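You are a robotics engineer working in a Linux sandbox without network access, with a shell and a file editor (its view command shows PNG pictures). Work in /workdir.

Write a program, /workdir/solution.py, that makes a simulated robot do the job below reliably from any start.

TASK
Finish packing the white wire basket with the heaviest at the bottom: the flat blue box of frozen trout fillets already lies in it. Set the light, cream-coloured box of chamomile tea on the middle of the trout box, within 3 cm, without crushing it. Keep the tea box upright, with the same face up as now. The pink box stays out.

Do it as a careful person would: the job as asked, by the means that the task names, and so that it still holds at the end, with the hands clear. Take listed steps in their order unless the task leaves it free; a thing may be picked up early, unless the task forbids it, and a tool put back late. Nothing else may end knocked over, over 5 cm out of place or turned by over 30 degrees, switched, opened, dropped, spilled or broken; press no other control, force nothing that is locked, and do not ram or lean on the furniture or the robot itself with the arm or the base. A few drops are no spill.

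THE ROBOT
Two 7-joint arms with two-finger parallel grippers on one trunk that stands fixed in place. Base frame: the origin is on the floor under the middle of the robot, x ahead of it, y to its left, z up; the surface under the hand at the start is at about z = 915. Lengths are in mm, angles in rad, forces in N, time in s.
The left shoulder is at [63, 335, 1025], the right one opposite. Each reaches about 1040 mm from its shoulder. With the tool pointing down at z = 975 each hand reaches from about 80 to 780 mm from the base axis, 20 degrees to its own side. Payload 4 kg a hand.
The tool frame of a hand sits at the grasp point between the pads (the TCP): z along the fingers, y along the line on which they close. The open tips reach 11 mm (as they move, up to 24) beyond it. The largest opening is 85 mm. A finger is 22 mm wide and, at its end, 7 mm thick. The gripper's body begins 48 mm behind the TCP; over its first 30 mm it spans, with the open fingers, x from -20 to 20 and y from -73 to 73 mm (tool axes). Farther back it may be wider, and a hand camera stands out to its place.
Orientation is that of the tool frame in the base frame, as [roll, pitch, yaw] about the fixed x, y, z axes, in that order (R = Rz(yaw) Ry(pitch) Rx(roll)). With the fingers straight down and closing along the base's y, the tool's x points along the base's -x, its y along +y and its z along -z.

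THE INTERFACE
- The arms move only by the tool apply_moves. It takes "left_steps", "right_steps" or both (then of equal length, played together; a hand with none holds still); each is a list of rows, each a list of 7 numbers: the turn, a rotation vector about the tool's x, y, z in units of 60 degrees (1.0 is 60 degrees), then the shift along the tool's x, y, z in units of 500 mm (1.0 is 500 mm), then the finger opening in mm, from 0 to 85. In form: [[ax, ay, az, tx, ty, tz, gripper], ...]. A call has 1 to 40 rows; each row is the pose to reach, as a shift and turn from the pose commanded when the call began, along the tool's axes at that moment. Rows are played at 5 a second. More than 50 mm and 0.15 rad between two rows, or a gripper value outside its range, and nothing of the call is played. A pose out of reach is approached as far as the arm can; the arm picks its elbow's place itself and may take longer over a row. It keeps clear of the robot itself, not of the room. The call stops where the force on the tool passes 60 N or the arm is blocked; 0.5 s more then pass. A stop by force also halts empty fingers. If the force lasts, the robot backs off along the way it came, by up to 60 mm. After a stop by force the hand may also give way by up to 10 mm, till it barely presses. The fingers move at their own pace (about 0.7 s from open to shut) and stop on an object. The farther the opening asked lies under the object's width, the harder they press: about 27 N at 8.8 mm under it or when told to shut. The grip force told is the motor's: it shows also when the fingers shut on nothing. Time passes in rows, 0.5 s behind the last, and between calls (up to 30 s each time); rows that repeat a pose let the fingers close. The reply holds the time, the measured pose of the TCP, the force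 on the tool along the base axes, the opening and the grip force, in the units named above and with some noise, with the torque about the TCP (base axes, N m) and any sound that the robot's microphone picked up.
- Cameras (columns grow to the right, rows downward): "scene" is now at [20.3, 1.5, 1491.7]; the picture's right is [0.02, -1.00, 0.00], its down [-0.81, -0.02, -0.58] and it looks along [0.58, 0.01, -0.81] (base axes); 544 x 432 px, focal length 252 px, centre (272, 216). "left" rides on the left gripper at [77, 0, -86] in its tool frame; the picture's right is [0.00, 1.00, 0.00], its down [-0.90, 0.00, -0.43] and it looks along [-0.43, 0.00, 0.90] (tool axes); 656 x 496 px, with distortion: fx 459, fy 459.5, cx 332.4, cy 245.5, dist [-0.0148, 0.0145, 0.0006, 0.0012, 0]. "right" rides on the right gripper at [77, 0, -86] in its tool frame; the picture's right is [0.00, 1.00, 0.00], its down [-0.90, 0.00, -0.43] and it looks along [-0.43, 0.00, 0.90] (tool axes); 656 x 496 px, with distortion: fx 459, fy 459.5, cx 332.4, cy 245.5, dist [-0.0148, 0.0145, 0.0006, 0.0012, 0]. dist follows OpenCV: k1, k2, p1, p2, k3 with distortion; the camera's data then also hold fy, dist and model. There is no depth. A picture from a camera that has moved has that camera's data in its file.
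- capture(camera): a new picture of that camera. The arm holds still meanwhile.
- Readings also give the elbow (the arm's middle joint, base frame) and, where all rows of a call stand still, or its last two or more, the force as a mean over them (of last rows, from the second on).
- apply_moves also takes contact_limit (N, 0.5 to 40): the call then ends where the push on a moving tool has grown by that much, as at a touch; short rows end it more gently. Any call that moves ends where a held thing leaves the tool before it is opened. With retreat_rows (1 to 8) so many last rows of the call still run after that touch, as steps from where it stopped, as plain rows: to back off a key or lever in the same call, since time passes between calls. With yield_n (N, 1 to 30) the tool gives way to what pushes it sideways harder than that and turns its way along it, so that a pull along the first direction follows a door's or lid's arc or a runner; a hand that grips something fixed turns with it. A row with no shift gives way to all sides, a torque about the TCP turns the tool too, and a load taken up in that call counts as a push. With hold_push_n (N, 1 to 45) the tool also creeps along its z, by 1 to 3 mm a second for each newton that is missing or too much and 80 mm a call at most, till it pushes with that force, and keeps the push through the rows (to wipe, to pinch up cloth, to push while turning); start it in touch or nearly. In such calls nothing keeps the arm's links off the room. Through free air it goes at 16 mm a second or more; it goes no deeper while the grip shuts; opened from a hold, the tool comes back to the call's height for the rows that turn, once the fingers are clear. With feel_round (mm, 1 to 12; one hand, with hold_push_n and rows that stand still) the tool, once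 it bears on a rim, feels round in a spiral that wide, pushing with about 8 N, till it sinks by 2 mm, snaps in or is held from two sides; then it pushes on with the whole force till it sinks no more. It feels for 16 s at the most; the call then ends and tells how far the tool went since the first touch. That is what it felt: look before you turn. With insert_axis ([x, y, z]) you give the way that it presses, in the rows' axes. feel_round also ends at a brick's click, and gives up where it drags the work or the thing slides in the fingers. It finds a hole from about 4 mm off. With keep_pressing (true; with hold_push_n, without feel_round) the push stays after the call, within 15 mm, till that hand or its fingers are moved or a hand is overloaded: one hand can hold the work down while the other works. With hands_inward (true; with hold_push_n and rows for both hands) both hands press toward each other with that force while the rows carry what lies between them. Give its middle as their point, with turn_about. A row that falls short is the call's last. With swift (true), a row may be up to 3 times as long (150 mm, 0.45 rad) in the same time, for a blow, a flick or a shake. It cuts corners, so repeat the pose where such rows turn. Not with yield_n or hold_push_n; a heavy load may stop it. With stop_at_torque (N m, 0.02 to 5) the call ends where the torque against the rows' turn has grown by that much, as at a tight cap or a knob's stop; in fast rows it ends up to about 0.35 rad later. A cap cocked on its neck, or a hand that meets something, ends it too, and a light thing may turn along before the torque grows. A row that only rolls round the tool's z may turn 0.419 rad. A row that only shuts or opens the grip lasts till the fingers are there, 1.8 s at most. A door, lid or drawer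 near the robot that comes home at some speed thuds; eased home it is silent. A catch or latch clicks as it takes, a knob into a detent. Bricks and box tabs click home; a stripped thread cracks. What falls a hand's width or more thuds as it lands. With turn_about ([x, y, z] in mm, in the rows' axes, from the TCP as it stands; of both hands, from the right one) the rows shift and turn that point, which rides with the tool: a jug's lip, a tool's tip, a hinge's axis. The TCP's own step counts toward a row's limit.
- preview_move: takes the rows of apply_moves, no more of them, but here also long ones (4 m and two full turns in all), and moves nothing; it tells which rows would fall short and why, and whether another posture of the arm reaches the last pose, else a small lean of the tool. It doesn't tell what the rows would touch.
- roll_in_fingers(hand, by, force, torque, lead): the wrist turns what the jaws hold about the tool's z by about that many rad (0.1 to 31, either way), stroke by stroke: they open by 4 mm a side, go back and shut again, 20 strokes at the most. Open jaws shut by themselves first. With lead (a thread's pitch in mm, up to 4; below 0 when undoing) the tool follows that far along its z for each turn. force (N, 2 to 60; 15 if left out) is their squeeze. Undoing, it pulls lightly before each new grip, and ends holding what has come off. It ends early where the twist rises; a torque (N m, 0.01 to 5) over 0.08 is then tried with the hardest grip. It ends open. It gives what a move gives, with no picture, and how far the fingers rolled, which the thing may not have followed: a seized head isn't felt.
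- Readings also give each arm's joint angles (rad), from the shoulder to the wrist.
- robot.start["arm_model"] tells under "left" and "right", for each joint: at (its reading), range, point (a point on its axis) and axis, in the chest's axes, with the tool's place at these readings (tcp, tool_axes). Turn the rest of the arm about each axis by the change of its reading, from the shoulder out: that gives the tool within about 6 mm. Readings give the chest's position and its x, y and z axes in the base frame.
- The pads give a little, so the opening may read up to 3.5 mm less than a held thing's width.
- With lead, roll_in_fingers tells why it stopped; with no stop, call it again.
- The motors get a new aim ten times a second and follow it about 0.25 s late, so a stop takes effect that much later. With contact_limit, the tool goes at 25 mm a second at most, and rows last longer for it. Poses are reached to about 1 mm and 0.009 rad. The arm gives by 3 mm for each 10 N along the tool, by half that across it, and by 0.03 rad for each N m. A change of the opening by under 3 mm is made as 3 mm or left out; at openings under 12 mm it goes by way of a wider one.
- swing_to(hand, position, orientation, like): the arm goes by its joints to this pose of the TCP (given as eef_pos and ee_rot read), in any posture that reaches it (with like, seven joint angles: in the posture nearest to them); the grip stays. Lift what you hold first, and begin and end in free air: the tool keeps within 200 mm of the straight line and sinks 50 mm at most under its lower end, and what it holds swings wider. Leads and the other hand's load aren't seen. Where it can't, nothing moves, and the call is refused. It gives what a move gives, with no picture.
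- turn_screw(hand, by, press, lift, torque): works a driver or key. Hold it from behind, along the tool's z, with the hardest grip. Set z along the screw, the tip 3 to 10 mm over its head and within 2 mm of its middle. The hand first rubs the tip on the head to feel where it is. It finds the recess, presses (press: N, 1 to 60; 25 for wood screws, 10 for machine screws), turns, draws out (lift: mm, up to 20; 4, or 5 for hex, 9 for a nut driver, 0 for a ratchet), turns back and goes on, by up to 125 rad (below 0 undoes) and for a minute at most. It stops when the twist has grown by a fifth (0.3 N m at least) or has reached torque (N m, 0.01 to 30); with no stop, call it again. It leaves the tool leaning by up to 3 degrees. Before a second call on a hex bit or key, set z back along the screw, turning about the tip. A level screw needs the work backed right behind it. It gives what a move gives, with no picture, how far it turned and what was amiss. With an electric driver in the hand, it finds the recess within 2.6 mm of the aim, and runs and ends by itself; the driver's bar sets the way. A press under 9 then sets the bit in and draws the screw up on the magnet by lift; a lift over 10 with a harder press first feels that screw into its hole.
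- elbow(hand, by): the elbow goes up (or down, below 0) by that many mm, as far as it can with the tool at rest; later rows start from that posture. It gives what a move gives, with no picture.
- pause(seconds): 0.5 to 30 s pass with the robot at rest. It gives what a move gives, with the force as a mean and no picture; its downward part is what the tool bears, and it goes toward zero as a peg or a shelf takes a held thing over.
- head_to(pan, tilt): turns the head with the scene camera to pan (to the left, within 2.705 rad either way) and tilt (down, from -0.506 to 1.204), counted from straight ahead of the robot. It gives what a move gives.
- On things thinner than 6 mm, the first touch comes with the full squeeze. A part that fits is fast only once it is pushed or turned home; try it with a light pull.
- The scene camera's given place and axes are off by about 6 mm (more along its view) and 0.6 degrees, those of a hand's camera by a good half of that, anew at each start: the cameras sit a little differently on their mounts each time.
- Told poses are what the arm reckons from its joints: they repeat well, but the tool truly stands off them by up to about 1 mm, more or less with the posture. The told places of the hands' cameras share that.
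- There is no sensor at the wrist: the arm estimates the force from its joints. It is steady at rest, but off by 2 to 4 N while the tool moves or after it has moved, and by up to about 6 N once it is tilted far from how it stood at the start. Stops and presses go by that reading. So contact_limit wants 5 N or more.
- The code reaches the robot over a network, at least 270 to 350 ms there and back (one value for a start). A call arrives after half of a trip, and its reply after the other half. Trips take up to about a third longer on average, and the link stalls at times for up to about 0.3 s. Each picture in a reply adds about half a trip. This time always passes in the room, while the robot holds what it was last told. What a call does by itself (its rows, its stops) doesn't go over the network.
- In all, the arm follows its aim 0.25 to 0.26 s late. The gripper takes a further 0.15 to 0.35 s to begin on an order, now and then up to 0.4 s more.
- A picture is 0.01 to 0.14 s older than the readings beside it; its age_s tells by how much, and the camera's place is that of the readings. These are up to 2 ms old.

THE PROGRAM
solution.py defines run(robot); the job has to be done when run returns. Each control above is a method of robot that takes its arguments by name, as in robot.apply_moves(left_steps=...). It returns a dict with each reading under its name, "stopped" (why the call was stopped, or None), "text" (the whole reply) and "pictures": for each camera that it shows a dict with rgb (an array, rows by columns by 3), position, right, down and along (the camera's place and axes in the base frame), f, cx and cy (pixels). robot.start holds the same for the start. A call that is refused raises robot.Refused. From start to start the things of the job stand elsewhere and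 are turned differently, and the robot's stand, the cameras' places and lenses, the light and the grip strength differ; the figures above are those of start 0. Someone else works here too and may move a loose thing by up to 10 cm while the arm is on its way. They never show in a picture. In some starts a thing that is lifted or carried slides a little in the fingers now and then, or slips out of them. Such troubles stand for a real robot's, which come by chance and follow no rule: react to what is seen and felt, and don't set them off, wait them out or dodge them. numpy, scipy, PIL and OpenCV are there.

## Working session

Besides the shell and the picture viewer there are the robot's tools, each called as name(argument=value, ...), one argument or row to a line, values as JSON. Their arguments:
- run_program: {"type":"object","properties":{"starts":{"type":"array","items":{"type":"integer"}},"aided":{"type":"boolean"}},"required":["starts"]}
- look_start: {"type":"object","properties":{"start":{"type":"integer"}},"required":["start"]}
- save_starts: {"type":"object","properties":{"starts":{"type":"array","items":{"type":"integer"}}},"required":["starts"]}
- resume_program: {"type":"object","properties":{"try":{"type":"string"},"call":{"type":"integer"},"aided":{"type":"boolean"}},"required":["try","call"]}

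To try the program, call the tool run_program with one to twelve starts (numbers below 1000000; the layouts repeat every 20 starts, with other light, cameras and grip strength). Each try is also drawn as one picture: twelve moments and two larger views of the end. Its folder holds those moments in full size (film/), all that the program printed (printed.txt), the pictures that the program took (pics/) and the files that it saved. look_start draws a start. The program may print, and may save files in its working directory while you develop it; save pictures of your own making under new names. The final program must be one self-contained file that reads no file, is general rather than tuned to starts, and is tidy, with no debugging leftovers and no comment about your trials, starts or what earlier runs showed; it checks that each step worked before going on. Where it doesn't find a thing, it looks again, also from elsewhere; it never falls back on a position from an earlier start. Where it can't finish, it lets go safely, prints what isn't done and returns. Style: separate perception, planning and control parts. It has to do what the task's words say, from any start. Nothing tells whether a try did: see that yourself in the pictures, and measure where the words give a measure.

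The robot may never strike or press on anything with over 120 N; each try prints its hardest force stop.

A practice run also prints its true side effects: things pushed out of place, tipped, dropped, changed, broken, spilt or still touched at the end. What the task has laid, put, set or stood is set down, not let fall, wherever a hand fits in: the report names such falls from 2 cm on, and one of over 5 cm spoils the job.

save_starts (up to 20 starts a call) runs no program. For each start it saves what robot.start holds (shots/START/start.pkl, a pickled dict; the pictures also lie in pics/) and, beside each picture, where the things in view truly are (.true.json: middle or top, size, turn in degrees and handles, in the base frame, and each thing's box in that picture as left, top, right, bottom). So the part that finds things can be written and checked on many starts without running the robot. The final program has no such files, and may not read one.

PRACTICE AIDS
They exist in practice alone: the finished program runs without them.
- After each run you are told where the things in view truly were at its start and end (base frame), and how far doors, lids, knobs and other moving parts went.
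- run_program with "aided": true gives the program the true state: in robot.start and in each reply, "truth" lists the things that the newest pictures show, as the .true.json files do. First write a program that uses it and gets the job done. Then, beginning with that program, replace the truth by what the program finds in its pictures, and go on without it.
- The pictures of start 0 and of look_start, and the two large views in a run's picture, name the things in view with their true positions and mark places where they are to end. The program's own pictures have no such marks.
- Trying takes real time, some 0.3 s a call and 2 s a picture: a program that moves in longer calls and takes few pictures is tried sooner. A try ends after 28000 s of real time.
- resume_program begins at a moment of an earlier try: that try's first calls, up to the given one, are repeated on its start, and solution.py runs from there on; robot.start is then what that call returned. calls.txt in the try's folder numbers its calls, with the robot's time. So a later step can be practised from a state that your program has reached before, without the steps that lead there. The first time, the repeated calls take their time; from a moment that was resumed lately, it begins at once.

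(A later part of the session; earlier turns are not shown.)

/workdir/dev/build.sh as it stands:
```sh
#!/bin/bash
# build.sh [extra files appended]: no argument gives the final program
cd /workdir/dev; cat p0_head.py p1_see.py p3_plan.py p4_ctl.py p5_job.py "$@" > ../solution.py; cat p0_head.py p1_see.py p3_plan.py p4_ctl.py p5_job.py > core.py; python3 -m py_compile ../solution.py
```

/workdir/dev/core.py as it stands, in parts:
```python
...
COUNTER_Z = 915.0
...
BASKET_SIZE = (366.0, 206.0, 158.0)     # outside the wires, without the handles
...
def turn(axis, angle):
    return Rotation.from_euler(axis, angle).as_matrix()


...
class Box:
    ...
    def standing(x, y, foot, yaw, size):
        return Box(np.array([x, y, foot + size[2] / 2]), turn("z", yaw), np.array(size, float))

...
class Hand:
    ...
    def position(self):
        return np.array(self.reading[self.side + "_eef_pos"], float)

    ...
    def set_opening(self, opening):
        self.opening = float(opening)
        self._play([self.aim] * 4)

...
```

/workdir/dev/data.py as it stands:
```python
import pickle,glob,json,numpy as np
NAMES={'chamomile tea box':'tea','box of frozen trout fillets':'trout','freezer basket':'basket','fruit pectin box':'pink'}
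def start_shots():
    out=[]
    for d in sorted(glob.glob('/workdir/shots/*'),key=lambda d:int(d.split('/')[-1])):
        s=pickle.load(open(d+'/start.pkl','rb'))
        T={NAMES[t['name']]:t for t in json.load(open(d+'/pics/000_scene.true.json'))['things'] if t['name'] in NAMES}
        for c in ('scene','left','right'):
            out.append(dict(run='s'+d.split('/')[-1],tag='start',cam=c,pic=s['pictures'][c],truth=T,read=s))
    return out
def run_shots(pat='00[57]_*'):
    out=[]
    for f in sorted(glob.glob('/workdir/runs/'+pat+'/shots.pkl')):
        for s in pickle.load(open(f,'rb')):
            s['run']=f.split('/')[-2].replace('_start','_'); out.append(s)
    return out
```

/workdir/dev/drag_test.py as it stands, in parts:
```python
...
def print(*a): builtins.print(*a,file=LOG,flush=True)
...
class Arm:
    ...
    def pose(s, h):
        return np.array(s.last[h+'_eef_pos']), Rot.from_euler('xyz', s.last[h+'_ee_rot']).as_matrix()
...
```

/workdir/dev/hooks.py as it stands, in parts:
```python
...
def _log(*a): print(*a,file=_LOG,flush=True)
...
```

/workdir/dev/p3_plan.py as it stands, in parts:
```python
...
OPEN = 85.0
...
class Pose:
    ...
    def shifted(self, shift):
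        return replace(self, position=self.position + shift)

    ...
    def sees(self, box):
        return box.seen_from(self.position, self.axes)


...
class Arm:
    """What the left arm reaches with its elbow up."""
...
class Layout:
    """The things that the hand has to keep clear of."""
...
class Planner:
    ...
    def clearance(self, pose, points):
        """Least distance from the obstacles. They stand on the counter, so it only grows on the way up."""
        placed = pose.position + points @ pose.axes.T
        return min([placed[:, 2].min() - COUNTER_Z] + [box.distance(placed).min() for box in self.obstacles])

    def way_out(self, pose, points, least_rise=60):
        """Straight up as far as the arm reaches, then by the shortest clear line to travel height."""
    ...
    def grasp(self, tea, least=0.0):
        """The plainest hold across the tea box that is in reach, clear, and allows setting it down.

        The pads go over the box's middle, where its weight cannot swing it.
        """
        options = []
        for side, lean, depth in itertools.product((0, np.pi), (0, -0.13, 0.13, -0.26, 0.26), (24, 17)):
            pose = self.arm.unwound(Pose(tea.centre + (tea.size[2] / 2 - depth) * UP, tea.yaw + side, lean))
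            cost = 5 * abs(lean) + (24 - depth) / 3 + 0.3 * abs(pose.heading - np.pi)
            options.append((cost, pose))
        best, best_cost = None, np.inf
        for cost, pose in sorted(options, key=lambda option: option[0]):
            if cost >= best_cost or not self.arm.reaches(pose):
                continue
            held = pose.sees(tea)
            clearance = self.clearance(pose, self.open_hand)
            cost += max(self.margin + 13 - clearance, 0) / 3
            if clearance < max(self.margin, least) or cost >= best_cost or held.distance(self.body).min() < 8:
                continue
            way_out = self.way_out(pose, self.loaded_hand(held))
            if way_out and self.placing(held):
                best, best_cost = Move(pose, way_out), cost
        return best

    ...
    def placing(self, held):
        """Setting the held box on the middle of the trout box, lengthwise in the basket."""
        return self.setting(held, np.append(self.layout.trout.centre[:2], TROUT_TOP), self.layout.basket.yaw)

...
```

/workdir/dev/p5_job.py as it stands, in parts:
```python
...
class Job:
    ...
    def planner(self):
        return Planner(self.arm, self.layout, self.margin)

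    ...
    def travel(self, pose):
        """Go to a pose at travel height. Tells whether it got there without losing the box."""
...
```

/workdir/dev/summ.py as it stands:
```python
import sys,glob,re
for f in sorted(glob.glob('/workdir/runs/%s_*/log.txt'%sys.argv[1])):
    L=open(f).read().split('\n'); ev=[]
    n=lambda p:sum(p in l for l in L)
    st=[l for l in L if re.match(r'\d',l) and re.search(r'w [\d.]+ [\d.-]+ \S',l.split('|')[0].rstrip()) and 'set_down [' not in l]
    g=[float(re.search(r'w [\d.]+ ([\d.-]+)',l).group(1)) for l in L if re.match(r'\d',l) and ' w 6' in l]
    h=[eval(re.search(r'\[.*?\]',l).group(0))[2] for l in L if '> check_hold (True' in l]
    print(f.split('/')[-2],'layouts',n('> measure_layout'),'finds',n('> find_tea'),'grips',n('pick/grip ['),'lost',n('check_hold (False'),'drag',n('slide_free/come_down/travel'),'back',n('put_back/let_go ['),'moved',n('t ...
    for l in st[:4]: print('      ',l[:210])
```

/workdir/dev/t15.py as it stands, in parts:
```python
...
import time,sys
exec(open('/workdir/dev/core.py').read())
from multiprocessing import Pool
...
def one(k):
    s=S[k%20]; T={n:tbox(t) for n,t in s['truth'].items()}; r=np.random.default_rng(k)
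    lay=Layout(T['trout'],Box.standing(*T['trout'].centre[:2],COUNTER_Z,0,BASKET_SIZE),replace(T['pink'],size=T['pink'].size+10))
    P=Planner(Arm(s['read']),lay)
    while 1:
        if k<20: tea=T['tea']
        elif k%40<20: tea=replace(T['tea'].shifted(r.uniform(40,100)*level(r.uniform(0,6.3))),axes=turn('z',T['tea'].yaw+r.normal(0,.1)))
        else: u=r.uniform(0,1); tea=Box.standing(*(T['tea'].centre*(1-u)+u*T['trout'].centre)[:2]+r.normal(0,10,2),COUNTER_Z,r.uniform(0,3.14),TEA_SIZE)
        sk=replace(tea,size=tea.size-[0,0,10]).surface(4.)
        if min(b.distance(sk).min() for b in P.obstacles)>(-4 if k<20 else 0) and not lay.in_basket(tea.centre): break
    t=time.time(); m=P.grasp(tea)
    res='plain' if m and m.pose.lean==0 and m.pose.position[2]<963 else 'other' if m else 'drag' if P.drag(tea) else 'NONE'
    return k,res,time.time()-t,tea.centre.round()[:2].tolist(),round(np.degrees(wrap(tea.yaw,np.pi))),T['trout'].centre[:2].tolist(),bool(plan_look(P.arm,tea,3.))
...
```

run_program(
  starts=[100,101,102,103,104,105,106,107,108,109,110,111],
)

```text
start 100: the program ran to its end; ended at 77 s after 38 calls; force stops 0; side effects: none; picture: runs/022_start100/film.png
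truly, at the start (base frame, mm): chamomile tea box middle [285.0, -95.0, 950.0], turned -85.0 degrees; box of frozen trout fillets middle [410.0, 150.0, 941.0], turned 180.0 degrees; freezer basket middle [409.0, 150.0, 1000.0], turned 90.0 degrees; fruit pectin box middle [350.0, -320.0, 980.0], turned 90.0 degrees; walnut middle [720.0, -127.0, 936.0], turned 162.0 degrees; baking cabinet left drawer middle [404.0, -122.0, 775.0], slid to 0.0 (shut 0.0, open 424.0); walnut middle [735.0, -174.0, 936.0], turned -126.0 degrees; walnut middle [760.0, -98.0, 936.0], turned 90.0 degrees; nut dish middle [760.0, -140.0, 930.0], turned 90.0 degrees; walnut middle [785.0, -174.0, 936.0], turned -54.0 degrees; walnut middle [800.0, -127.0, 936.0], turned 18.0 degrees; lever nutcracker lever middle [797.0, -300.0, 979.0], turned to -0.0 degrees (shut 0.0, open 112.0); tortilla press lever middle [777.0, 70.0, 952.0], turned to -0.0 degrees (shut 0.0, open 112.0); tortilla press middle [760.0, 70.0, 944.0], turned -90.0 degrees; jar cabinet right drawer middle [404.0, 292.0, 775.0], slid to 0.0 (shut 0.0, open 424.0)
truly, at the end (base frame, mm): chamomile tea box middle [410.0, 151.0, 996.0], turned 0.0 degrees; box of frozen trout fillets middle [410.0, 150.0, 941.0], turned 180.0 degrees; freezer basket middle [409.0, 150.0, 1000.0], turned 90.0 degrees; fruit pectin box middle [350.0, -320.0, 980.0], turned 90.0 degrees; jar cabinet right drawer middle [404.0, 292.0, 775.0], slid to 0.0 (shut 0.0, open 424.0)
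truly, parts that move: baking cabinet left drawer slides from 0 (shut) to 424 (open) mm: 0 at the start, 0 to 0 on the way, 0 at the end; lever nutcracker lever turns from 0 (shut) to 112 (open) degrees: -0 at the start, -0 to -0 on the way, -0 at the end; tortilla press lever turns from 0 (shut) to 112 (open) degrees: -0 at the start, -0 to -0 on the way, -0 at the end; jar cabinet right drawer slides from 0 (shut) to 424 (open) mm: 0 at the start, 0 to 0 on the way, 0 at the end; citrus press lever turns from 0 (shut) to 112 (open) degrees: -0 at the start, -0 to -0 on the way, -0 at the end
Done: the tea box stands on the middle of the trout box.

start 101: the program ran to its end; ended at 76 s after 38 calls; force stops 0; side effects: none; picture: runs/022_start101/film.png
truly, at the start (base frame, mm): chamomile tea box middle [253.0, -102.0, 950.0], turned 41.0 degrees; box of frozen trout fillets middle [410.0, 150.0, 941.0], turned -180.0 degrees; freezer basket middle [408.0, 151.0, 1000.0], turned 90.0 degrees; fruit pectin box middle [350.0, -320.0, 980.0], turned 90.0 degrees; baking cabinet left drawer middle [404.0, -122.0, 775.0], slid to 0.0 (shut 0.0, open 424.0); jar cabinet right drawer middle [404.0, 292.0, 775.0], slid to 0.0 (shut 0.0, open 424.0); citrus press lever middle [787.0, 280.0, 1075.0], turned to -0.0 degrees (shut 0.0, open 112.0); steel mixing bowl middle [650.0, 520.0, 977.0], turned -90.0 degrees
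truly, at the end (base frame, mm): chamomile tea box middle [410.0, 152.0, 996.0], turned 0.0 degrees; box of frozen trout fillets middle [410.0, 150.0, 941.0], turned -180.0 degrees; freezer basket middle [408.0, 151.0, 1000.0], turned 90.0 degrees; fruit pectin box middle [350.0, -320.0, 980.0], turned 90.0 degrees; jar cabinet right drawer middle [404.0, 292.0, 775.0], slid to 0.0 (shut 0.0, open 424.0)
truly, parts that move: baking cabinet left drawer slides from 0 (shut) to 424 (open) mm: 0 at the start, 0 to 0 on the way, 0 at the end; jar cabinet right drawer slides from 0 (shut) to 424 (open) mm: 0 at the start, 0 to 0 on the way, 0 at the end; citrus press lever turns from 0 (shut) to 112 (open) degrees: -0 at the start, -0 to -0 on the way, -0 at the end; tortilla press lever turns from 0 (shut) to 112 (open) degrees: -0 at the start, -0 to -0 on the way, -0 at the end
Done: the tea box stands on the middle of the trout box.

start 102: the program ran to its end; ended at 133 s after 62 calls; force stops 0; side effects: none; picture: runs/022_start102/film.png
truly, at the start (base frame, mm): chamomile tea box middle [409.0, -183.0, 950.0], turned -138.0 degrees; box of frozen trout fillets middle [460.0, 150.0, 941.0], turned -180.0 degrees; fruit pectin box middle [400.0, -320.0, 980.0], turned 90.0 degrees; freezer basket middle [458.0, 151.0, 1000.0], turned 90.0 degrees; baking cabinet left drawer middle [454.0, -122.0, 775.0], slid to 0.0 (shut 0.0, open 424.0); walnut middle [770.0, -127.0, 936.0], turned 162.0 degrees; walnut middle [785.0, -174.0, 936.0], turned -126.0 degrees; nut dish middle [810.0, -140.0, 930.0], turned 90.0 degrees; walnut middle [810.0, -98.0, 936.0], turned 90.0 degrees; walnut middle [835.0, -174.0, 936.0], turned -54.0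 degrees
truly, at the end (base frame, mm): chamomile tea box middle [463.0, 152.0, 996.0], turned -180.0 degrees; box of frozen trout fillets middle [460.0, 150.0, 941.0], turned -180.0 degrees; freezer basket middle [458.0, 151.0, 1000.0], turned 90.0 degrees; fruit pectin box middle [400.0, -320.0, 980.0], turned 90.0 degrees
truly, parts that move: baking cabinet left drawer slides from 0 (shut) to 424 (open) mm: 0 at the start, 0 to 0 on the way, 0 at the end; jar cabinet right drawer slides from 0 (shut) to 424 (open) mm: 0 at the start, 0 to 0 on the way, 0 at the end; citrus press lever turns from 0 (shut) to 112 (open) degrees: -0 at the start, -0 to -0 on the way, -0 at the end; tortilla press lever turns from 0 (shut) to 112 (open) degrees: -0 at the start, -0 to -0 on the way, -0 at the end; baking cabinet right drawer slides from 0 (shut) to 424 (open) mm: 0 at the start, 0 to 0 on the way, 0 at the end
Done: the tea box stands on the middle of the trout box.

start 103: the program ran to its end; ended at 80 s after 38 calls; force stops 0; side effects: none; picture: runs/022_start103/film.png
truly, at the start (base frame, mm): chamomile tea box middle [238.0, -146.0, 950.0], turned -148.0 degrees; box of frozen trout fillets middle [410.0, 100.0, 941.0], turned 180.0 degrees; freezer basket middle [409.0, 100.0, 1000.0], turned 90.0 degrees; fruit pectin box middle [350.0, -370.0, 980.0], turned 90.0 degrees; jar cabinet right drawer middle [404.0, 242.0, 775.0], slid to 0.0 (shut 0.0, open 424.0); citrus press lever middle [787.0, 230.0, 1075.0], turned to -0.0 degrees (shut 0.0, open 112.0); steel mixing bowl middle [650.0, 470.0, 977.0], turned -90.0 degrees; baking cabinet left drawer middle [404.0, -172.0, 775.0], slid to 0.0 (shut 0.0, open 424.0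); tortilla press lever middle [777.0, 20.0, 952.0], turned to -0.0 degrees (shut 0.0, open 112.0); citrus press middle [780.0, 230.0, 1001.0], turned -90.0 degrees; tortilla press middle [760.0, 20.0, 944.0], turned -90.0 degrees; walnut middle [720.0, -177.0, 936.0], turned 162.0 degrees; juice glass middle [838.0, 230.0, 969.0], turned -90.0 degrees
truly, at the end (base frame, mm): chamomile tea box middle [411.0, 100.0, 996.0], turned -180.0 degrees; box of frozen trout fillets middle [410.0, 100.0, 941.0], turned 180.0 degrees; freezer basket middle [409.0, 100.0, 1000.0], turned 90.0 degrees; fruit pectin box middle [350.0, -370.0, 980.0], turned 90.0 degrees; jar cabinet right drawer middle [404.0, 242.0, 775.0], slid to 0.0 (shut 0.0, open 424.0)
truly, parts that move: jar cabinet right drawer slides from 0 (shut) to 424 (open) mm: 0 at the start, 0 to 0 on the way, 0 at the end; citrus press lever turns from 0 (shut) to 112 (open) degrees: -0 at the start, -0 to -0 on the way, -0 at the end; baking cabinet left drawer slides from 0 (shut) to 424 (open) mm: 0 at the start, 0 to 0 on the way, 0 at the end; tortilla press lever turns from 0 (shut) to 112 (open) degrees: -0 at the start, -0 to -0 on the way, -0 at the end
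Done: the tea box stands on the middle of the trout box.

start 104: the program ran to its end; ended at 74 s after 37 calls; force stops 0; side effects: none; picture: runs/022_start104/film.png
truly, at the start (base frame, mm): chamomile tea box middle [326.0, -133.0, 950.0], turned -71.0 degrees; box of frozen trout fillets middle [410.0, 100.0, 941.0], turned -180.0 degrees; freezer basket middle [409.0, 101.0, 1000.0], turned 90.0 degrees; fruit pectin box middle [350.0, -370.0, 980.0], turned 90.0 degrees; jar cabinet right drawer middle [404.0, 242.0, 775.0], slid to 0.0 (shut 0.0, open 424.0); baking cabinet left drawer middle [404.0, -172.0, 775.0], slid to 0.0 (shut 0.0, open 424.0)
truly, at the end (base frame, mm): chamomile tea box middle [411.0, 100.0, 996.0], turned 0.0 degrees; box of frozen trout fillets middle [410.0, 100.0, 941.0], turned -180.0 degrees; freezer basket middle [409.0, 101.0, 1000.0], turned 90.0 degrees; fruit pectin box middle [350.0, -370.0, 980.0], turned 90.0 degrees; jar cabinet right drawer middle [404.0, 242.0, 775.0], slid to 0.0 (shut 0.0, open 424.0)
truly, parts that move: jar cabinet right drawer slides from 0 (shut) to 424 (open) mm: 0 at the start, 0 to 0 on the way, 0 at the end; baking cabinet left drawer slides from 0 (shut) to 424 (open) mm: 0 at the start, 0 to 0 on the way, 0 at the end; citrus press lever turns from 0 (shut) to 112 (open) degrees: -0 at the start, -0 to -0 on the way, -0 at the end; tortilla press lever turns from 0 (shut) to 112 (open) degrees: -0 at the start, -0 to -0 on the way, -0 at the end
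Done: the tea box stands on the middle of the trout box.

start 105: the program ran to its end; ended at 77 s after 37 calls; force stops 0; side effects: none; picture: runs/022_start105/film.png
truly, at the start (base frame, mm): chamomile tea box middle [307.0, -81.0, 950.0], turned 82.0 degrees; box of frozen trout fillets middle [460.0, 200.0, 941.0], turned 180.0 degrees; fruit pectin box middle [400.0, -270.0, 980.0], turned 90.0 degrees; freezer basket middle [459.0, 200.0, 1000.0], turned 90.0 degrees; baking cabinet left drawer middle [454.0, -72.0, 775.0], slid to 0.0 (shut 0.0, open 424.0); walnut middle [770.0, -77.0, 936.0], turned 162.0 degrees; nut dish middle [810.0, -90.0, 930.0], turned 90.0 degrees; walnut middle [810.0, -48.0, 936.0], turned 90.0 degrees; walnut middle [835.0, -124.0, 936.0], turned -54.0 degrees
truly, at the end (base frame, mm): chamomile tea box middle [461.0, 202.0, 996.0], turned 0.0 degrees; box of frozen trout fillets middle [460.0, 200.0, 941.0], turned 180.0 degrees; freezer basket middle [459.0, 200.0, 1000.0], turned 90.0 degrees; fruit pectin box middle [400.0, -270.0, 980.0], turned 90.0 degrees
truly, parts that move: baking cabinet left drawer slides from 0 (shut) to 424 (open) mm: 0 at the start, 0 to 0 on the way, 0 at the end; jar cabinet right drawer slides from 0 (shut) to 424 (open) mm: 0 at the start, 0 to 0 on the way, 0 at the end; citrus press lever turns from 0 (shut) to 112 (open) degrees: -0 at the start, -0 to -0 on the way, -0 at the end; tortilla press lever turns from 0 (shut) to 112 (open) degrees: -0 at the start, -0 to -0 on the way, -0 at the end
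Done: the tea box stands on the middle of the trout box.

start 106: the program ran to its end; ended at 78 s after 39 calls; force stops 0; side effects: none; picture: runs/022_start106/film.png
truly, at the start (base frame, mm): chamomile tea box middle [432.0, -177.0, 950.0], turned 27.0 degrees; box of frozen trout fillets middle [460.0, 100.0, 941.0], turned -180.0 degrees; freezer basket middle [459.0, 101.0, 1000.0], turned 90.0 degrees; fruit pectin box middle [400.0, -370.0, 980.0], turned 90.0 degrees; baking cabinet left drawer middle [454.0, -172.0, 775.0], slid to 0.0 (shut 0.0, open 424.0); walnut middle [770.0, -177.0, 936.0], turned 162.0 degrees; jar cabinet right drawer middle [454.0, 242.0, 775.0], slid to 0.0 (shut 0.0, open 424.0); walnut middle [785.0, -224.0, 936.0], turned -126.0 degrees; walnut middle [810.0, -148.0, 936.0], turned 90.0 degrees
truly, at the end (base frame, mm): chamomile tea box middle [460.0, 100.0, 996.0], turned 0.0 degrees; box of frozen trout fillets middle [460.0, 100.0, 941.0], turned -180.0 degrees; freezer basket middle [459.0, 101.0, 1000.0], turned 90.0 degrees; fruit pectin box middle [400.0, -370.0, 980.0], turned 90.0 degrees
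truly, parts that move: baking cabinet left drawer slides from 0 (shut) to 424 (open) mm: 0 at the start, 0 to 0 on the way, 0 at the end; jar cabinet right drawer slides from 0 (shut) to 424 (open) mm: 0 at the start, 0 to 0 on the way, 0 at the end; citrus press lever turns from 0 (shut) to 112 (open) degrees: -0 at the start, -0 to -0 on the way, -0 at the end; tortilla press lever turns from 0 (shut) to 112 (open) degrees: -0 at the start, -0 to -0 on the way, -0 at the end; baking cabinet right drawer slides from 0 (shut) to 424 (open) mm: 0 at the start, 0 to 0 on the way, 0 at the end; lever nutcracker lever turns from 0 (shut) to 112 (open) degrees: -0 at the start, -0 to -0 on the way, -0 at the end
Done: the tea box stands on the middle of the trout box.

start 107: the program ran to its end; ended at 78 s after 37 calls; force stops 0; side effects: none; picture: runs/022_start107/film.png
truly, at the start (base frame, mm): chamomile tea box middle [298.0, -85.0, 950.0], turned 27.0 degrees; box of frozen trout fillets middle [410.0, 200.0, 941.0], turned 180.0 degrees; fruit pectin box middle [350.0, -270.0, 980.0], turned 90.0 degrees; freezer basket middle [409.0, 200.0, 1000.0], turned 90.0 degrees; walnut middle [720.0, -77.0, 936.0], turned 162.0 degrees; walnut middle [735.0, -124.0, 936.0], turned -126.0 degrees; baking cabinet left drawer middle [404.0, -72.0, 775.0], slid to 0.0 (shut 0.0, open 424.0); walnut middle [760.0, -48.0, 936.0], turned 90.0 degrees; nut dish middle [760.0, -90.0, 930.0], turned 90.0 degrees; walnut middle [785.0, -124.0, 936.0], turned -54.0 degrees; walnut middle [800.0, -77.0, 936.0], turned 18.0 degrees; lever nutcracker middle [800.0, -250.0, 952.0], turned -90.0 degrees; citrus press lever middle [787.0, 330.0, 1075.0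], turned to -0.0 degrees (shut 0.0, open 112.0); jar cabinet right drawer middle [404.0, 342.0, 775.0], slid to 0.0 (shut 0.0, open 424.0); tortilla press lever middle [777.0, 120.0, 952.0], turned to -0.0 degrees (shut 0.0, open 112.0); tortilla press middle [760.0, 120.0, 944.0], turned -90.0 degrees
truly, at the end (base frame, mm): chamomile tea box middle [412.0, 199.0, 996.0], turned 0.0 degrees; box of frozen trout fillets middle [410.0, 200.0, 941.0], turned 180.0 degrees; freezer basket middle [409.0, 200.0, 1000.0], turned 90.0 degrees; fruit pectin box middle [350.0, -270.0, 980.0], turned 90.0 degrees
truly, parts that move: baking cabinet left drawer slides from 0 (shut) to 424 (open) mm: 0 at the start, 0 to 0 on the way, 0 at the end; citrus press lever turns from 0 (shut) to 112 (open) degrees: -0 at the start, -0 to -0 on the way, -0 at the end; jar cabinet right drawer slides from 0 (shut) to 424 (open) mm: 0 at the start, 0 to 0 on the way, 0 at the end; tortilla press lever turns from 0 (shut) to 112 (open) degrees: -0 at the start, -0 to -0 on the way, -0 at the end
Done: the tea box stands on the middle of the trout box.

start 108: the program ran to its end; ended at 86 s after 38 calls; force stops 0; side effects: none; picture: runs/022_start108/film.png
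truly, at the start (base frame, mm): chamomile tea box middle [344.0, -134.0, 950.0], turned 5.0 degrees; box of frozen trout fillets middle [410.0, 200.0, 941.0], turned -180.0 degrees; freezer basket middle [408.0, 201.0, 1000.0], turned 90.0 degrees; fruit pectin box middle [350.0, -270.0, 980.0], turned 90.0 degrees; walnut middle [720.0, -77.0, 936.0], turned 162.0 degrees; walnut middle [735.0, -124.0, 936.0], turned -126.0 degrees; baking cabinet left drawer middle [404.0, -72.0, 775.0], slid to 0.0 (shut 0.0, open 424.0); jar cabinet right drawer middle [404.0, 342.0, 775.0], slid to 0.0 (shut 0.0, open 424.0); walnut middle [760.0, -48.0, 936.0], turned 90.0 degrees; nut dish middle [760.0, -90.0, 930.0], turned 90.0 degrees; lever nutcracker lever middle [797.0, -250.0, 979.0], turned to -0.0 degrees (shut 0.0, open 112.0); citrus press lever middle [787.0, 330.0, 1075.0], turned to -0.0 degrees (shut 0.0, open 112.0); tortilla press lever middle [777.0, 120.0, 952.0], turned to -0.0 degrees (shut 0.0, open 112.0); lever nutcracker middle [800.0, -250.0, 952.0], turned -90.0 degrees; tortilla press middle [760.0, 120.0, 944.0], turned -90.0 degrees; steel mixing bowl middle [650.0, 570.0, 977.0], turned -90.0 degrees
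truly, at the end (base frame, mm): chamomile tea box middle [410.0, 202.0, 996.0], turned 0.0 degrees; box of frozen trout fillets middle [410.0, 200.0, 941.0], turned -180.0 degrees; freezer basket middle [408.0, 201.0, 1000.0], turned 90.0 degrees; fruit pectin box middle [350.0, -270.0, 980.0], turned 90.0 degrees
truly, parts that move: baking cabinet left drawer slides from 0 (shut) to 424 (open) mm: 0 at the start, 0 to 0 on the way, 0 at the end; jar cabinet right drawer slides from 0 (shut) to 424 (open) mm: 0 at the start, 0 to 0 on the way, 0 at the end; lever nutcracker lever turns from 0 (shut) to 112 (open) degrees: -0 at the start, -0 to -0 on the way, -0 at the end; citrus press lever turns from 0 (shut) to 112 (open) degrees: -0 at the start, -0 to -0 on the way, -0 at the end; tortilla press lever turns from 0 (shut) to 112 (open) degrees: -0 at the start, -0 to -0 on the way, -0 at the end; baking cabinet right drawer slides from 0 (shut) to 424 (open) mm: 0 at the start, 0 to 0 on the way, 0 at the end
Done: the tea box stands on the middle of the trout box.

start 109: the program ran to its end; ended at 76 s after 37 calls; force stops 0; side effects: none; picture: runs/022_start109/film.png
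truly, at the start (base frame, mm): chamomile tea box middle [339.0, -98.0, 950.0], turned -138.0 degrees; box of frozen trout fillets middle [410.0, 150.0, 941.0], turned -180.0 degrees; fruit pectin box middle [350.0, -320.0, 980.0], turned 90.0 degrees; freezer basket middle [408.0, 151.0, 1000.0], turned 90.0 degrees; walnut middle [720.0, -127.0, 936.0], turned 162.0 degrees; baking cabinet left drawer middle [404.0, -122.0, 775.0], slid to 0.0 (shut 0.0, open 424.0); walnut middle [735.0, -174.0, 936.0], turned -126.0 degrees; walnut middle [760.0, -98.0, 936.0], turned 90.0 degrees; nut dish middle [760.0, -140.0, 930.0], turned 90.0 degrees; walnut middle [800.0, -127.0, 936.0], turned 18.0 degrees; tortilla press lever middle [777.0, 70.0, 952.0], turned to -0.0 degrees (shut 0.0, open 112.0); tortilla press middle [760.0, 70.0, 944.0], turned -90.0 degrees; lever nutcracker lever middle [797.0, -300.0, 979.0], turned to -0.0 degrees (shut 0.0, open 112.0)
truly, at the end (base frame, mm): chamomile tea box middle [410.0, 149.0, 996.0], turned -180.0 degrees; box of frozen trout fillets middle [410.0, 150.0, 941.0], turned -180.0 degrees; freezer basket middle [408.0, 151.0, 1000.0], turned 90.0 degrees; fruit pectin box middle [350.0, -320.0, 980.0], turned 90.0 degrees; jar cabinet right drawer middle [404.0, 292.0, 775.0], slid to 0.0 (shut 0.0, open 424.0)
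truly, parts that move: baking cabinet left drawer slides from 0 (shut) to 424 (open) mm: 0 at the start, 0 to 0 on the way, 0 at the end; tortilla press lever turns from 0 (shut) to 112 (open) degrees: -0 at the start, -0 to -0 on the way, -0 at the end; lever nutcracker lever turns from 0 (shut) to 112 (open) degrees: -0 at the start, -0 to -0 on the way, -0 at the end; jar cabinet right drawer slides from 0 (shut) to 424 (open) mm: 0 at the start, 0 to 0 on the way, 0 at the end; citrus press lever turns from 0 (shut) to 112 (open) degrees: -0 at the start, -0 to -0 on the way, -0 at the end
Done: the tea box stands on the middle of the trout box.

start 110: the program ran to its end; ended at 80 s after 38 calls; force stops 0; side effects: none; picture: runs/022_start110/film.png
truly, at the start (base frame, mm): chamomile tea box middle [355.0, -147.0, 950.0], turned -99.0 degrees; box of frozen trout fillets middle [460.0, 100.0, 941.0], turned 180.0 degrees; freezer basket middle [459.0, 100.0, 1000.0], turned 90.0 degrees; fruit pectin box middle [400.0, -370.0, 980.0], turned 90.0 degrees; jar cabinet right drawer middle [454.0, 242.0, 775.0], slid to 0.0 (shut 0.0, open 424.0)
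truly, at the end (base frame, mm): chamomile tea box middle [461.0, 99.0, 996.0], turned 180.0 degrees; box of frozen trout fillets middle [460.0, 100.0, 941.0], turned 180.0 degrees; freezer basket middle [459.0, 100.0, 1000.0], turned 90.0 degrees; fruit pectin box middle [400.0, -370.0, 980.0], turned 90.0 degrees
truly, parts that move: jar cabinet right drawer slides from 0 (shut) to 424 (open) mm: 0 at the start, 0 to 0 on the way, 0 at the end; citrus press lever turns from 0 (shut) to 112 (open) degrees: -0 at the start, -0 to -0 on the way, -0 at the end; tortilla press lever turns from 0 (shut) to 112 (open) degrees: -0 at the start, -0 to -0 on the way, -0 at the end; baking cabinet left drawer slides from 0 (shut) to 424 (open) mm: 0 at the start, 0 to 0 on the way, 0 at the end
Done: the tea box stands on the middle of the trout box.

start 111: the program ran to its end; ended at 90 s after 38 calls; force stops 0; side effects: none; picture: runs/022_start111/film.png
truly, at the start (base frame, mm): chamomile tea box middle [369.0, 15.0, 950.0], turned 165.0 degrees; box of frozen trout fillets middle [410.0, 200.0, 941.0], turned -180.0 degrees; freezer basket middle [408.0, 201.0, 1000.0], turned 90.0 degrees; fruit pectin box middle [350.0, -270.0, 980.0], turned 90.0 degrees; steel mixing bowl middle [650.0, 570.0, 977.0], turned -90.0 degrees; citrus press lever middle [787.0, 330.0, 1075.0], turned to -0.0 degrees (shut 0.0, open 112.0); jar cabinet right drawer middle [404.0, 342.0, 775.0], slid to 0.0 (shut 0.0, open 424.0); baking cabinet left drawer middle [404.0, -72.0, 775.0], slid to 0.0 (shut 0.0, open 424.0); walnut middle [720.0, -77.0, 936.0], turned 162.0 degrees; citrus press middle [780.0, 330.0, 1001.0], turned -90.0 degrees;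 walnut middle [735.0, -124.0, 936.0], turned -126.0 degrees
truly, at the end (base frame, mm): chamomile tea box middle [410.0, 202.0, 996.0], turned -180.0 degrees; box of frozen trout fillets middle [410.0, 200.0, 941.0], turned -180.0 degrees; freezer basket middle [408.0, 201.0, 1000.0], turned 90.0 degrees; fruit pectin box middle [350.0, -270.0, 980.0], turned 90.0 degrees
truly, parts that move: citrus press lever turns from 0 (shut) to 112 (open) degrees: -0 at the start, -0 to -0 on the way, -0 at the end; jar cabinet right drawer slides from 0 (shut) to 424 (open) mm: 0 at the start, 0 to 0 on the way, 0 at the end; baking cabinet left drawer slides from 0 (shut) to 424 (open) mm: 0 at the start, 0 to 0 on the way, 0 at the end; tortilla press lever turns from 0 (shut) to 112 (open) degrees: -0 at the start, -0 to -0 on the way, -0 at the end
Done: the tea box stands on the middle of the trout box.
```

```bash
cd /workdir/dev; python3 summ.py 022 | cut -c1-170; grep -A2 -B2 "check_hold" ../runs/021_start57/log.txt | grep -v cap# | cut -c1-150 | head -30; echo; grep -B4 -A6 "check_hold (False" ../runs/021_start44/log.txt | cut -c1-150;  grep -B4 -A6 "check_hold (False" ../runs/022_start102/log.txt | cut -c1-150
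```

```text
022_start100 layouts 1 finds 2 grips 1 lost 0 drag 0 back 0 moved 0 grip (6.5, 7.4) sunk 23.3 miss 0 reach 0
022_start101 layouts 1 finds 2 grips 1 lost 0 drag 0 back 0 moved 0 grip (4.1, 5.0) sunk 12.5 miss 0 reach 0
022_start102 layouts 1 finds 3 grips 2 lost 0 drag 0 back 1 moved 0 grip (4.0, 5.6) sunk 35.3 miss 0 reach 0
022_start103 layouts 1 finds 2 grips 1 lost 0 drag 0 back 0 moved 0 grip (7.8, 8.4) sunk 12.5 miss 0 reach 0
022_start104 layouts 1 finds 2 grips 1 lost 0 drag 0 back 0 moved 0 grip (6.1, 6.7) sunk 11.7 miss 0 reach 0
022_start105 layouts 1 finds 2 grips 1 lost 0 drag 0 back 0 moved 0 grip (4.4, 5.2) sunk 12.6 miss 0 reach 0
022_start106 layouts 1 finds 2 grips 1 lost 0 drag 0 back 0 moved 0 grip (4.9, 5.8) sunk 12.5 miss 0 reach 0
022_start107 layouts 1 finds 2 grips 1 lost 0 drag 0 back 0 moved 0 grip (5.8, 6.9) sunk 12.0 miss 0 reach 0
022_start108 layouts 1 finds 2 grips 1 lost 0 drag 0 back 0 moved 0 grip (5.5, 6.2) sunk 12.6 miss 0 reach 0
022_start109 layouts 1 finds 2 grips 1 lost 0 drag 0 back 0 moved 0 grip (3.6, 4.9) sunk 14.6 miss 0 reach 0
022_start110 layouts 1 finds 2 grips 1 lost 0 drag 0 back 0 moved 0 grip (5.0, 7.5) sunk 12.4 miss 0 reach 0
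022_start111 layouts 1 finds 2 grips 1 lost 0 drag 0 back 0 moved 0 grip (7.7, 8.4) sunk 16.1 miss 0 reach 0
36.5 apply pick/descend [316.3, -83.3, 960.1] Fz 1.3 w 85.2 0.1  
38.5 apply pick/grip [316.4, -83.4, 960.5] Fz 2.1 w 69.2 5.9  
      > check_hold (True, [-0.1, -0.3, 12.2], '[316.7, -83.2, 948.3] yaw -50.6 tilt 0.4 h 70')
40.5 apply pick [316.9, -82.6, 980.7] Fz -0.8 w 69.2 5.9  
43.7 apply pick/rise [317.1, -82.8, 1165.0] Fz -3.0 w 69.2 7.3  
      > check_hold (True, [-0.3, -0.1, 26.1], '[316.9, -82.5, 1138.9] yaw -50.8 tilt 0.5 h 70')
47.5 apply place/travel [409.1, 100.3, 1164.6] Fz -0.4 w 69.2 6.9  
      > check_hold (True, [-1.2, -0.1, 38.3], '[407.9, 100.4, 1126.3] yaw -0.4 tilt 0.8 h 70')
      > trout_has_moved (False, '[408.7, 100.2, 941.5] yaw 179.9 tilt 0.0 h 40')
49.7 apply place/set_down/come_down/travel [408.9, 99.8, 1164.6] Fz -0.5 w 69.2 7.4  
55.0 apply place/set_down/come_down/descend [408.8, 100.3, 1056.0] Fz 0.1 w 69.2 6.7  
      > check_hold (True, [-0.8, -0.1, 43.8], '[408.3, 100.5, 1012.2] yaw -0.6 tilt 0.6 h 70')
57.7 apply place/set_down [409.1, 100.1, 1047.0] Fz 1.9 w 69.2 7.3  
60.6 apply place/set_down [409.2, 100.1, 1038.5] Fz 3.4 w 69.2 7.8 e on the tool changed by as much as was asked 
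      > check_hold (True, [-1.1, -0.1, 43.7], '[408.9, 100.2, 994.8] yaw -0.7 tilt 0.4 h 70')
63.8 apply place/let_go [409.3, 100.1, 1038.5] Fz 2.9 w 85.2 0.0  
66.5 apply place/let_go/rise [409.2, 100.4, 1165.3] Fz 0.4 w 85.2 0.1  

   cap#6 left pick/grip/g/check_hold/hand_view 
      > check_hold (True, [-0.2, 0.8, 12.5], '[324.6, -132.3, 947.6] yaw 109.0 tilt 0.7 h 70')
41.1 apply pick [325.0, -132.5, 979.8] Fz -0.6 w 69.2 5.4  
44.5 apply pick/rise [325.2, -132.2, 1164.6] Fz 0.1 w 66.9 0.2  12 (left hand): the held thing left the tool  heard: thud
      > check_hold (False, None, None)
46.1 apply pick/let_go [325.2, -132.2, 1164.5] Fz -0.1 w 85.1 0.1  
   cap#7 scene trout_seen_elsewhere/scene_views 
   cap#8 scene g/find_tea/all_views/scene_views 
      > tea_in [320.7, -122.0, 949.6] yaw 108.8 tilt 0.0 h 70
48.4 apply g/find_tea/measure_tea/look_at/travel [329.8, -150.1, 1164.9] Fz -0.5 w 85.1 0.0  
   cap#9 left g/find_tea/measure_tea/look_at/hand_view 
```

```bash
cd /workdir/runs; for r in 010_start47 010_start48 021_start60; do echo == $r; grep -E "left the tool|hand_view|> tea_in|check_hold \(True|measure_layout \(" $r/log.txt | grep -A3 -B2 "place/travel.*left the tool" | grep -v "cap#" | cut -c1-130; done; python3 - <<'E'
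import re
for r in ('010_start47','010_start48','021_start60'):
    L=open('/workdir/runs/%s/log.txt'%r).read().split('\n')
    for i,l in enumerate(L):
        if 'left the tool' in l and 'travel' in l:
            nxt=[x for x in L[i:i+25] if '> tea_in [' in x][:2]
            print(r,l[:50],'->',nxt[-1][14:70])
E
```

```text
== 010_start47
      > check_hold (True, [-0.2, 0.5, 20.8], '[242.5, -58.6, 1144.2] yaw -154.3 tilt 0.8 h 70')
84.3 apply place/travel [323.6, 68.0, 1165.3] Fz 1.7 w 66.5 0.0 w 8 (left hand): the held thing left the tool  heard: thud
      > tea_in [297.5, 36.4, 950.2] yaw 16.4 tilt 0.0 h 70
      > tea_in [302.6, 33.7, 948.9] yaw 16.5 tilt 0.0 h 70
--
      > check_hold (True, [11.9, 0.9, 12.1], '[301.2, 8.3, 1153.5] yaw 16.6 tilt 0.4 h 70')
143.1 apply place/travel [329.8, 77.9, 1164.4] Fz 0.8 w 66.5 0.0 w 6 (left hand): the held thing left the tool  heard: thud
      > tea_in [303.3, 32.4, 950.2] yaw 11.0 tilt 0.0 h 70
      > tea_in [308.1, 29.7, 948.7] yaw 11.1 tilt 0.0 h 70
== 010_start48
      > check_hold (True, [-0.8, 0.2, 26.2], '[342.0, -80.0, 1138.7] yaw 6.5 tilt 0.8 h 70')
67.4 apply place/travel [373.3, 46.1, 1165.1] Fz 1.3 w 66.4 0.1 w 8 (left hand): the held thing left the tool  heard: thud
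      > tea_in [366.0, -1.3, 949.9] yaw 3.5 tilt 0.0 h 70
      > tea_in [365.1, 4.7, 949.4] yaw -175.7 tilt 0.0 h 70
--
      > check_hold (True, [-0.6, 0.2, 15.2], '[363.7, 4.1, 1149.4] yaw -175.4 tilt 0.7 h 70')
94.2 apply place/travel [388.5, 103.4, 1165.5] Fz 1.4 w 67.2 0.0 w 7 (left hand): the held thing left the tool  heard: thud
      > tea_in [383.7, 42.9, 949.8] yaw 1.1 tilt 0.0 h 70
      > tea_in [382.5, 49.0, 949.4] yaw 1.6 tilt 0.0 h 70
== 021_start60
      > check_hold (True, [0.0, 1.6, 18.8], '[282.4, -94.8, 1146.4] yaw 94.5 tilt 0.7 h 70')
47.9 apply place/travel [327.0, -9.4, 1164.7] Fz -1.1 w 67.3 0.2 w 6 (left hand): the held thing left the tool  heard: thud
      > tea_in [322.5, -55.3, 950.0] yaw 110.8 tilt 0.0 h 70
      > tea_in [309.3, -49.8, 949.1] yaw 111.0 tilt 0.0 h 70
010_start47 84.3 apply place/travel [323.6, 68.0, 1165.3] Fz 1 ->  [302.6, 33.7, 948.9] yaw 16.5 tilt 0.0 h 70
010_start47 143.1 apply place/travel [329.8, 77.9, 1164.4] Fz  ->  [308.1, 29.7, 948.7] yaw 11.1 tilt 0.0 h 70
010_start48 67.4 apply place/travel [373.3, 46.1, 1165.1] Fz 1 ->  [365.1, 4.7, 949.4] yaw -175.7 tilt 0.0 h 70
010_start48 94.2 apply place/travel [388.5, 103.4, 1165.5] Fz  ->  [382.5, 49.0, 949.4] yaw 1.6 tilt 0.0 h 70
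021_start60 47.9 apply place/travel [327.0, -9.4, 1164.7] Fz - ->  [309.3, -49.8, 949.1] yaw 111.0 tilt 0.0 h 70
```

```bash
cd /workdir/dev; python3 - <<'E'
def sub(f,a,b):
    s=open(f).read(); assert s.count(a)==1,(f,a,s.count(a)); open(f,'w').write(s.replace(a,b))
sub('p3_plan.py','''        The pads go over the box's middle, where its weight cannot swing it.
''','''        The pads go over the box's middle, where its weight cannot swing it, and as
        far down its sides as there is room for, so that it may slide a little.
''')
sub('p3_plan.py','(0, -0.13, 0.13, -0.26, 0.26), (24, 17)):','(0, -0.13, 0.13, -0.26, 0.26), (33, 25, 17)):')
sub('p3_plan.py','(24 - depth) / 3','(33 - depth) / 6')
E
./build.sh hooks.py; sed -i 's/m.pose.position\[2\]<963/m.pose.position[2]<955/' t15.py; python3 t15.py 620
cat > t17.py <<'E'
from data import *
exec(open('/workdir/dev/core.py').read())
def tbox(t): return Box(np.array(t['centre']),turn('z',np.radians(t['yaw'])),np.array(t['size']))
S=[s for s in start_shots() if s['cam']=='scene'][:20]
out=[]
for s in S:
    T={n:tbox(t) for n,t in s['truth'].items()}
    lay=Layout(T['trout'],Box.standing(*T['trout'].centre[:2],COUNTER_Z,0,BASKET_SIZE),replace(T['pink'],size=T['pink'].size+10))
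    P=Planner(Arm(s['read']),lay); m=P.grasp(T['tea']); p=P.placing(m.pose.sees(T['tea']))
    out.append('%s d%d l%.2f c%d/%d'%(s['run'],round(985-m.pose.position[2]),m.pose.lean,P.clearance(m.pose,P.open_hand),P.clearance(p.pose,P.open_hand)))
print('; '.join(out))
E
python3 t17.py
```

```text
start [(19, 'other')]
Counter({'plain': 452, 'drag': 77, 'other': 70, 'NONE': 1}) max time 0.9286417961120605
(402, 'NONE', 0.9286417961120605, [332.0, -240.0], 43, [460.0, 150.0], True)
s0 d33 l0.00 c26/22; s1 d33 l0.00 c26/22; s2 d33 l0.00 c18/22; s3 d33 l0.00 c26/22; s4 d33 l0.00 c26/22; s5 d33 l0.00 c26/22; s6 d33 l0.00 c26/22; s7 d33 l0.00 c26/22; s8 d33 l0.00 c5/22; s9 d33 l0.00 c26/22; s10 d33 l0.00 c26/22; s11 d33 l0.00 c5/22; s12 d33 l0.00 c26/22; s13 d33 l0.00 c26/22; s14 d33 l0.00 c26/22; s15 d33 l0.00 c18/22; s16 d33 l0.00 c26/22; s17 d33 l0.00 c18/22; s18 d33 l0.00 c17/22; s19 d33 l-0.13 c20/22
```

```bash
cd /workdir/dev; cat > x_drop.py <<'E'

# ---- fault injection: let the box fall once, at an offset from the trout's middle
_CASES={285:(25,30,0.5),253:(0,5,0.0),238:(60,-20,1.3),326:(128,0,0.0),307:(-20,-103,0.0),298:(-10,-45,1.0)}
_place=Job.place; _done=[]
def _drop(self):
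    if _done: return _place(self)
    _done.append(1)
    key=min(_CASES,key=lambda k:abs(k-_X0[0])); dx,dy,dyaw=_CASES[key]
    top=self.planner.placing(self.held).way_out[-1]
    self.travel(replace(top.shifted(np.array([dx,dy,0.])),heading=top.heading+(dyaw if top.heading<3.5 else -dyaw)))
    _log('INJECT',key,dx,dy,dyaw)
    self.hand.set_opening(OPEN); self.held=None
    return False
Job.place=_drop
_X0=[]; _run2=run
def run(robot):
    _X0.append([t for t in robot.start['truth'] if t['name']=='chamomile tea box'][0]['centre'][0]); _run2(robot)
E
./build.sh hooks.py x_drop.py
```

```text
(no output)
```

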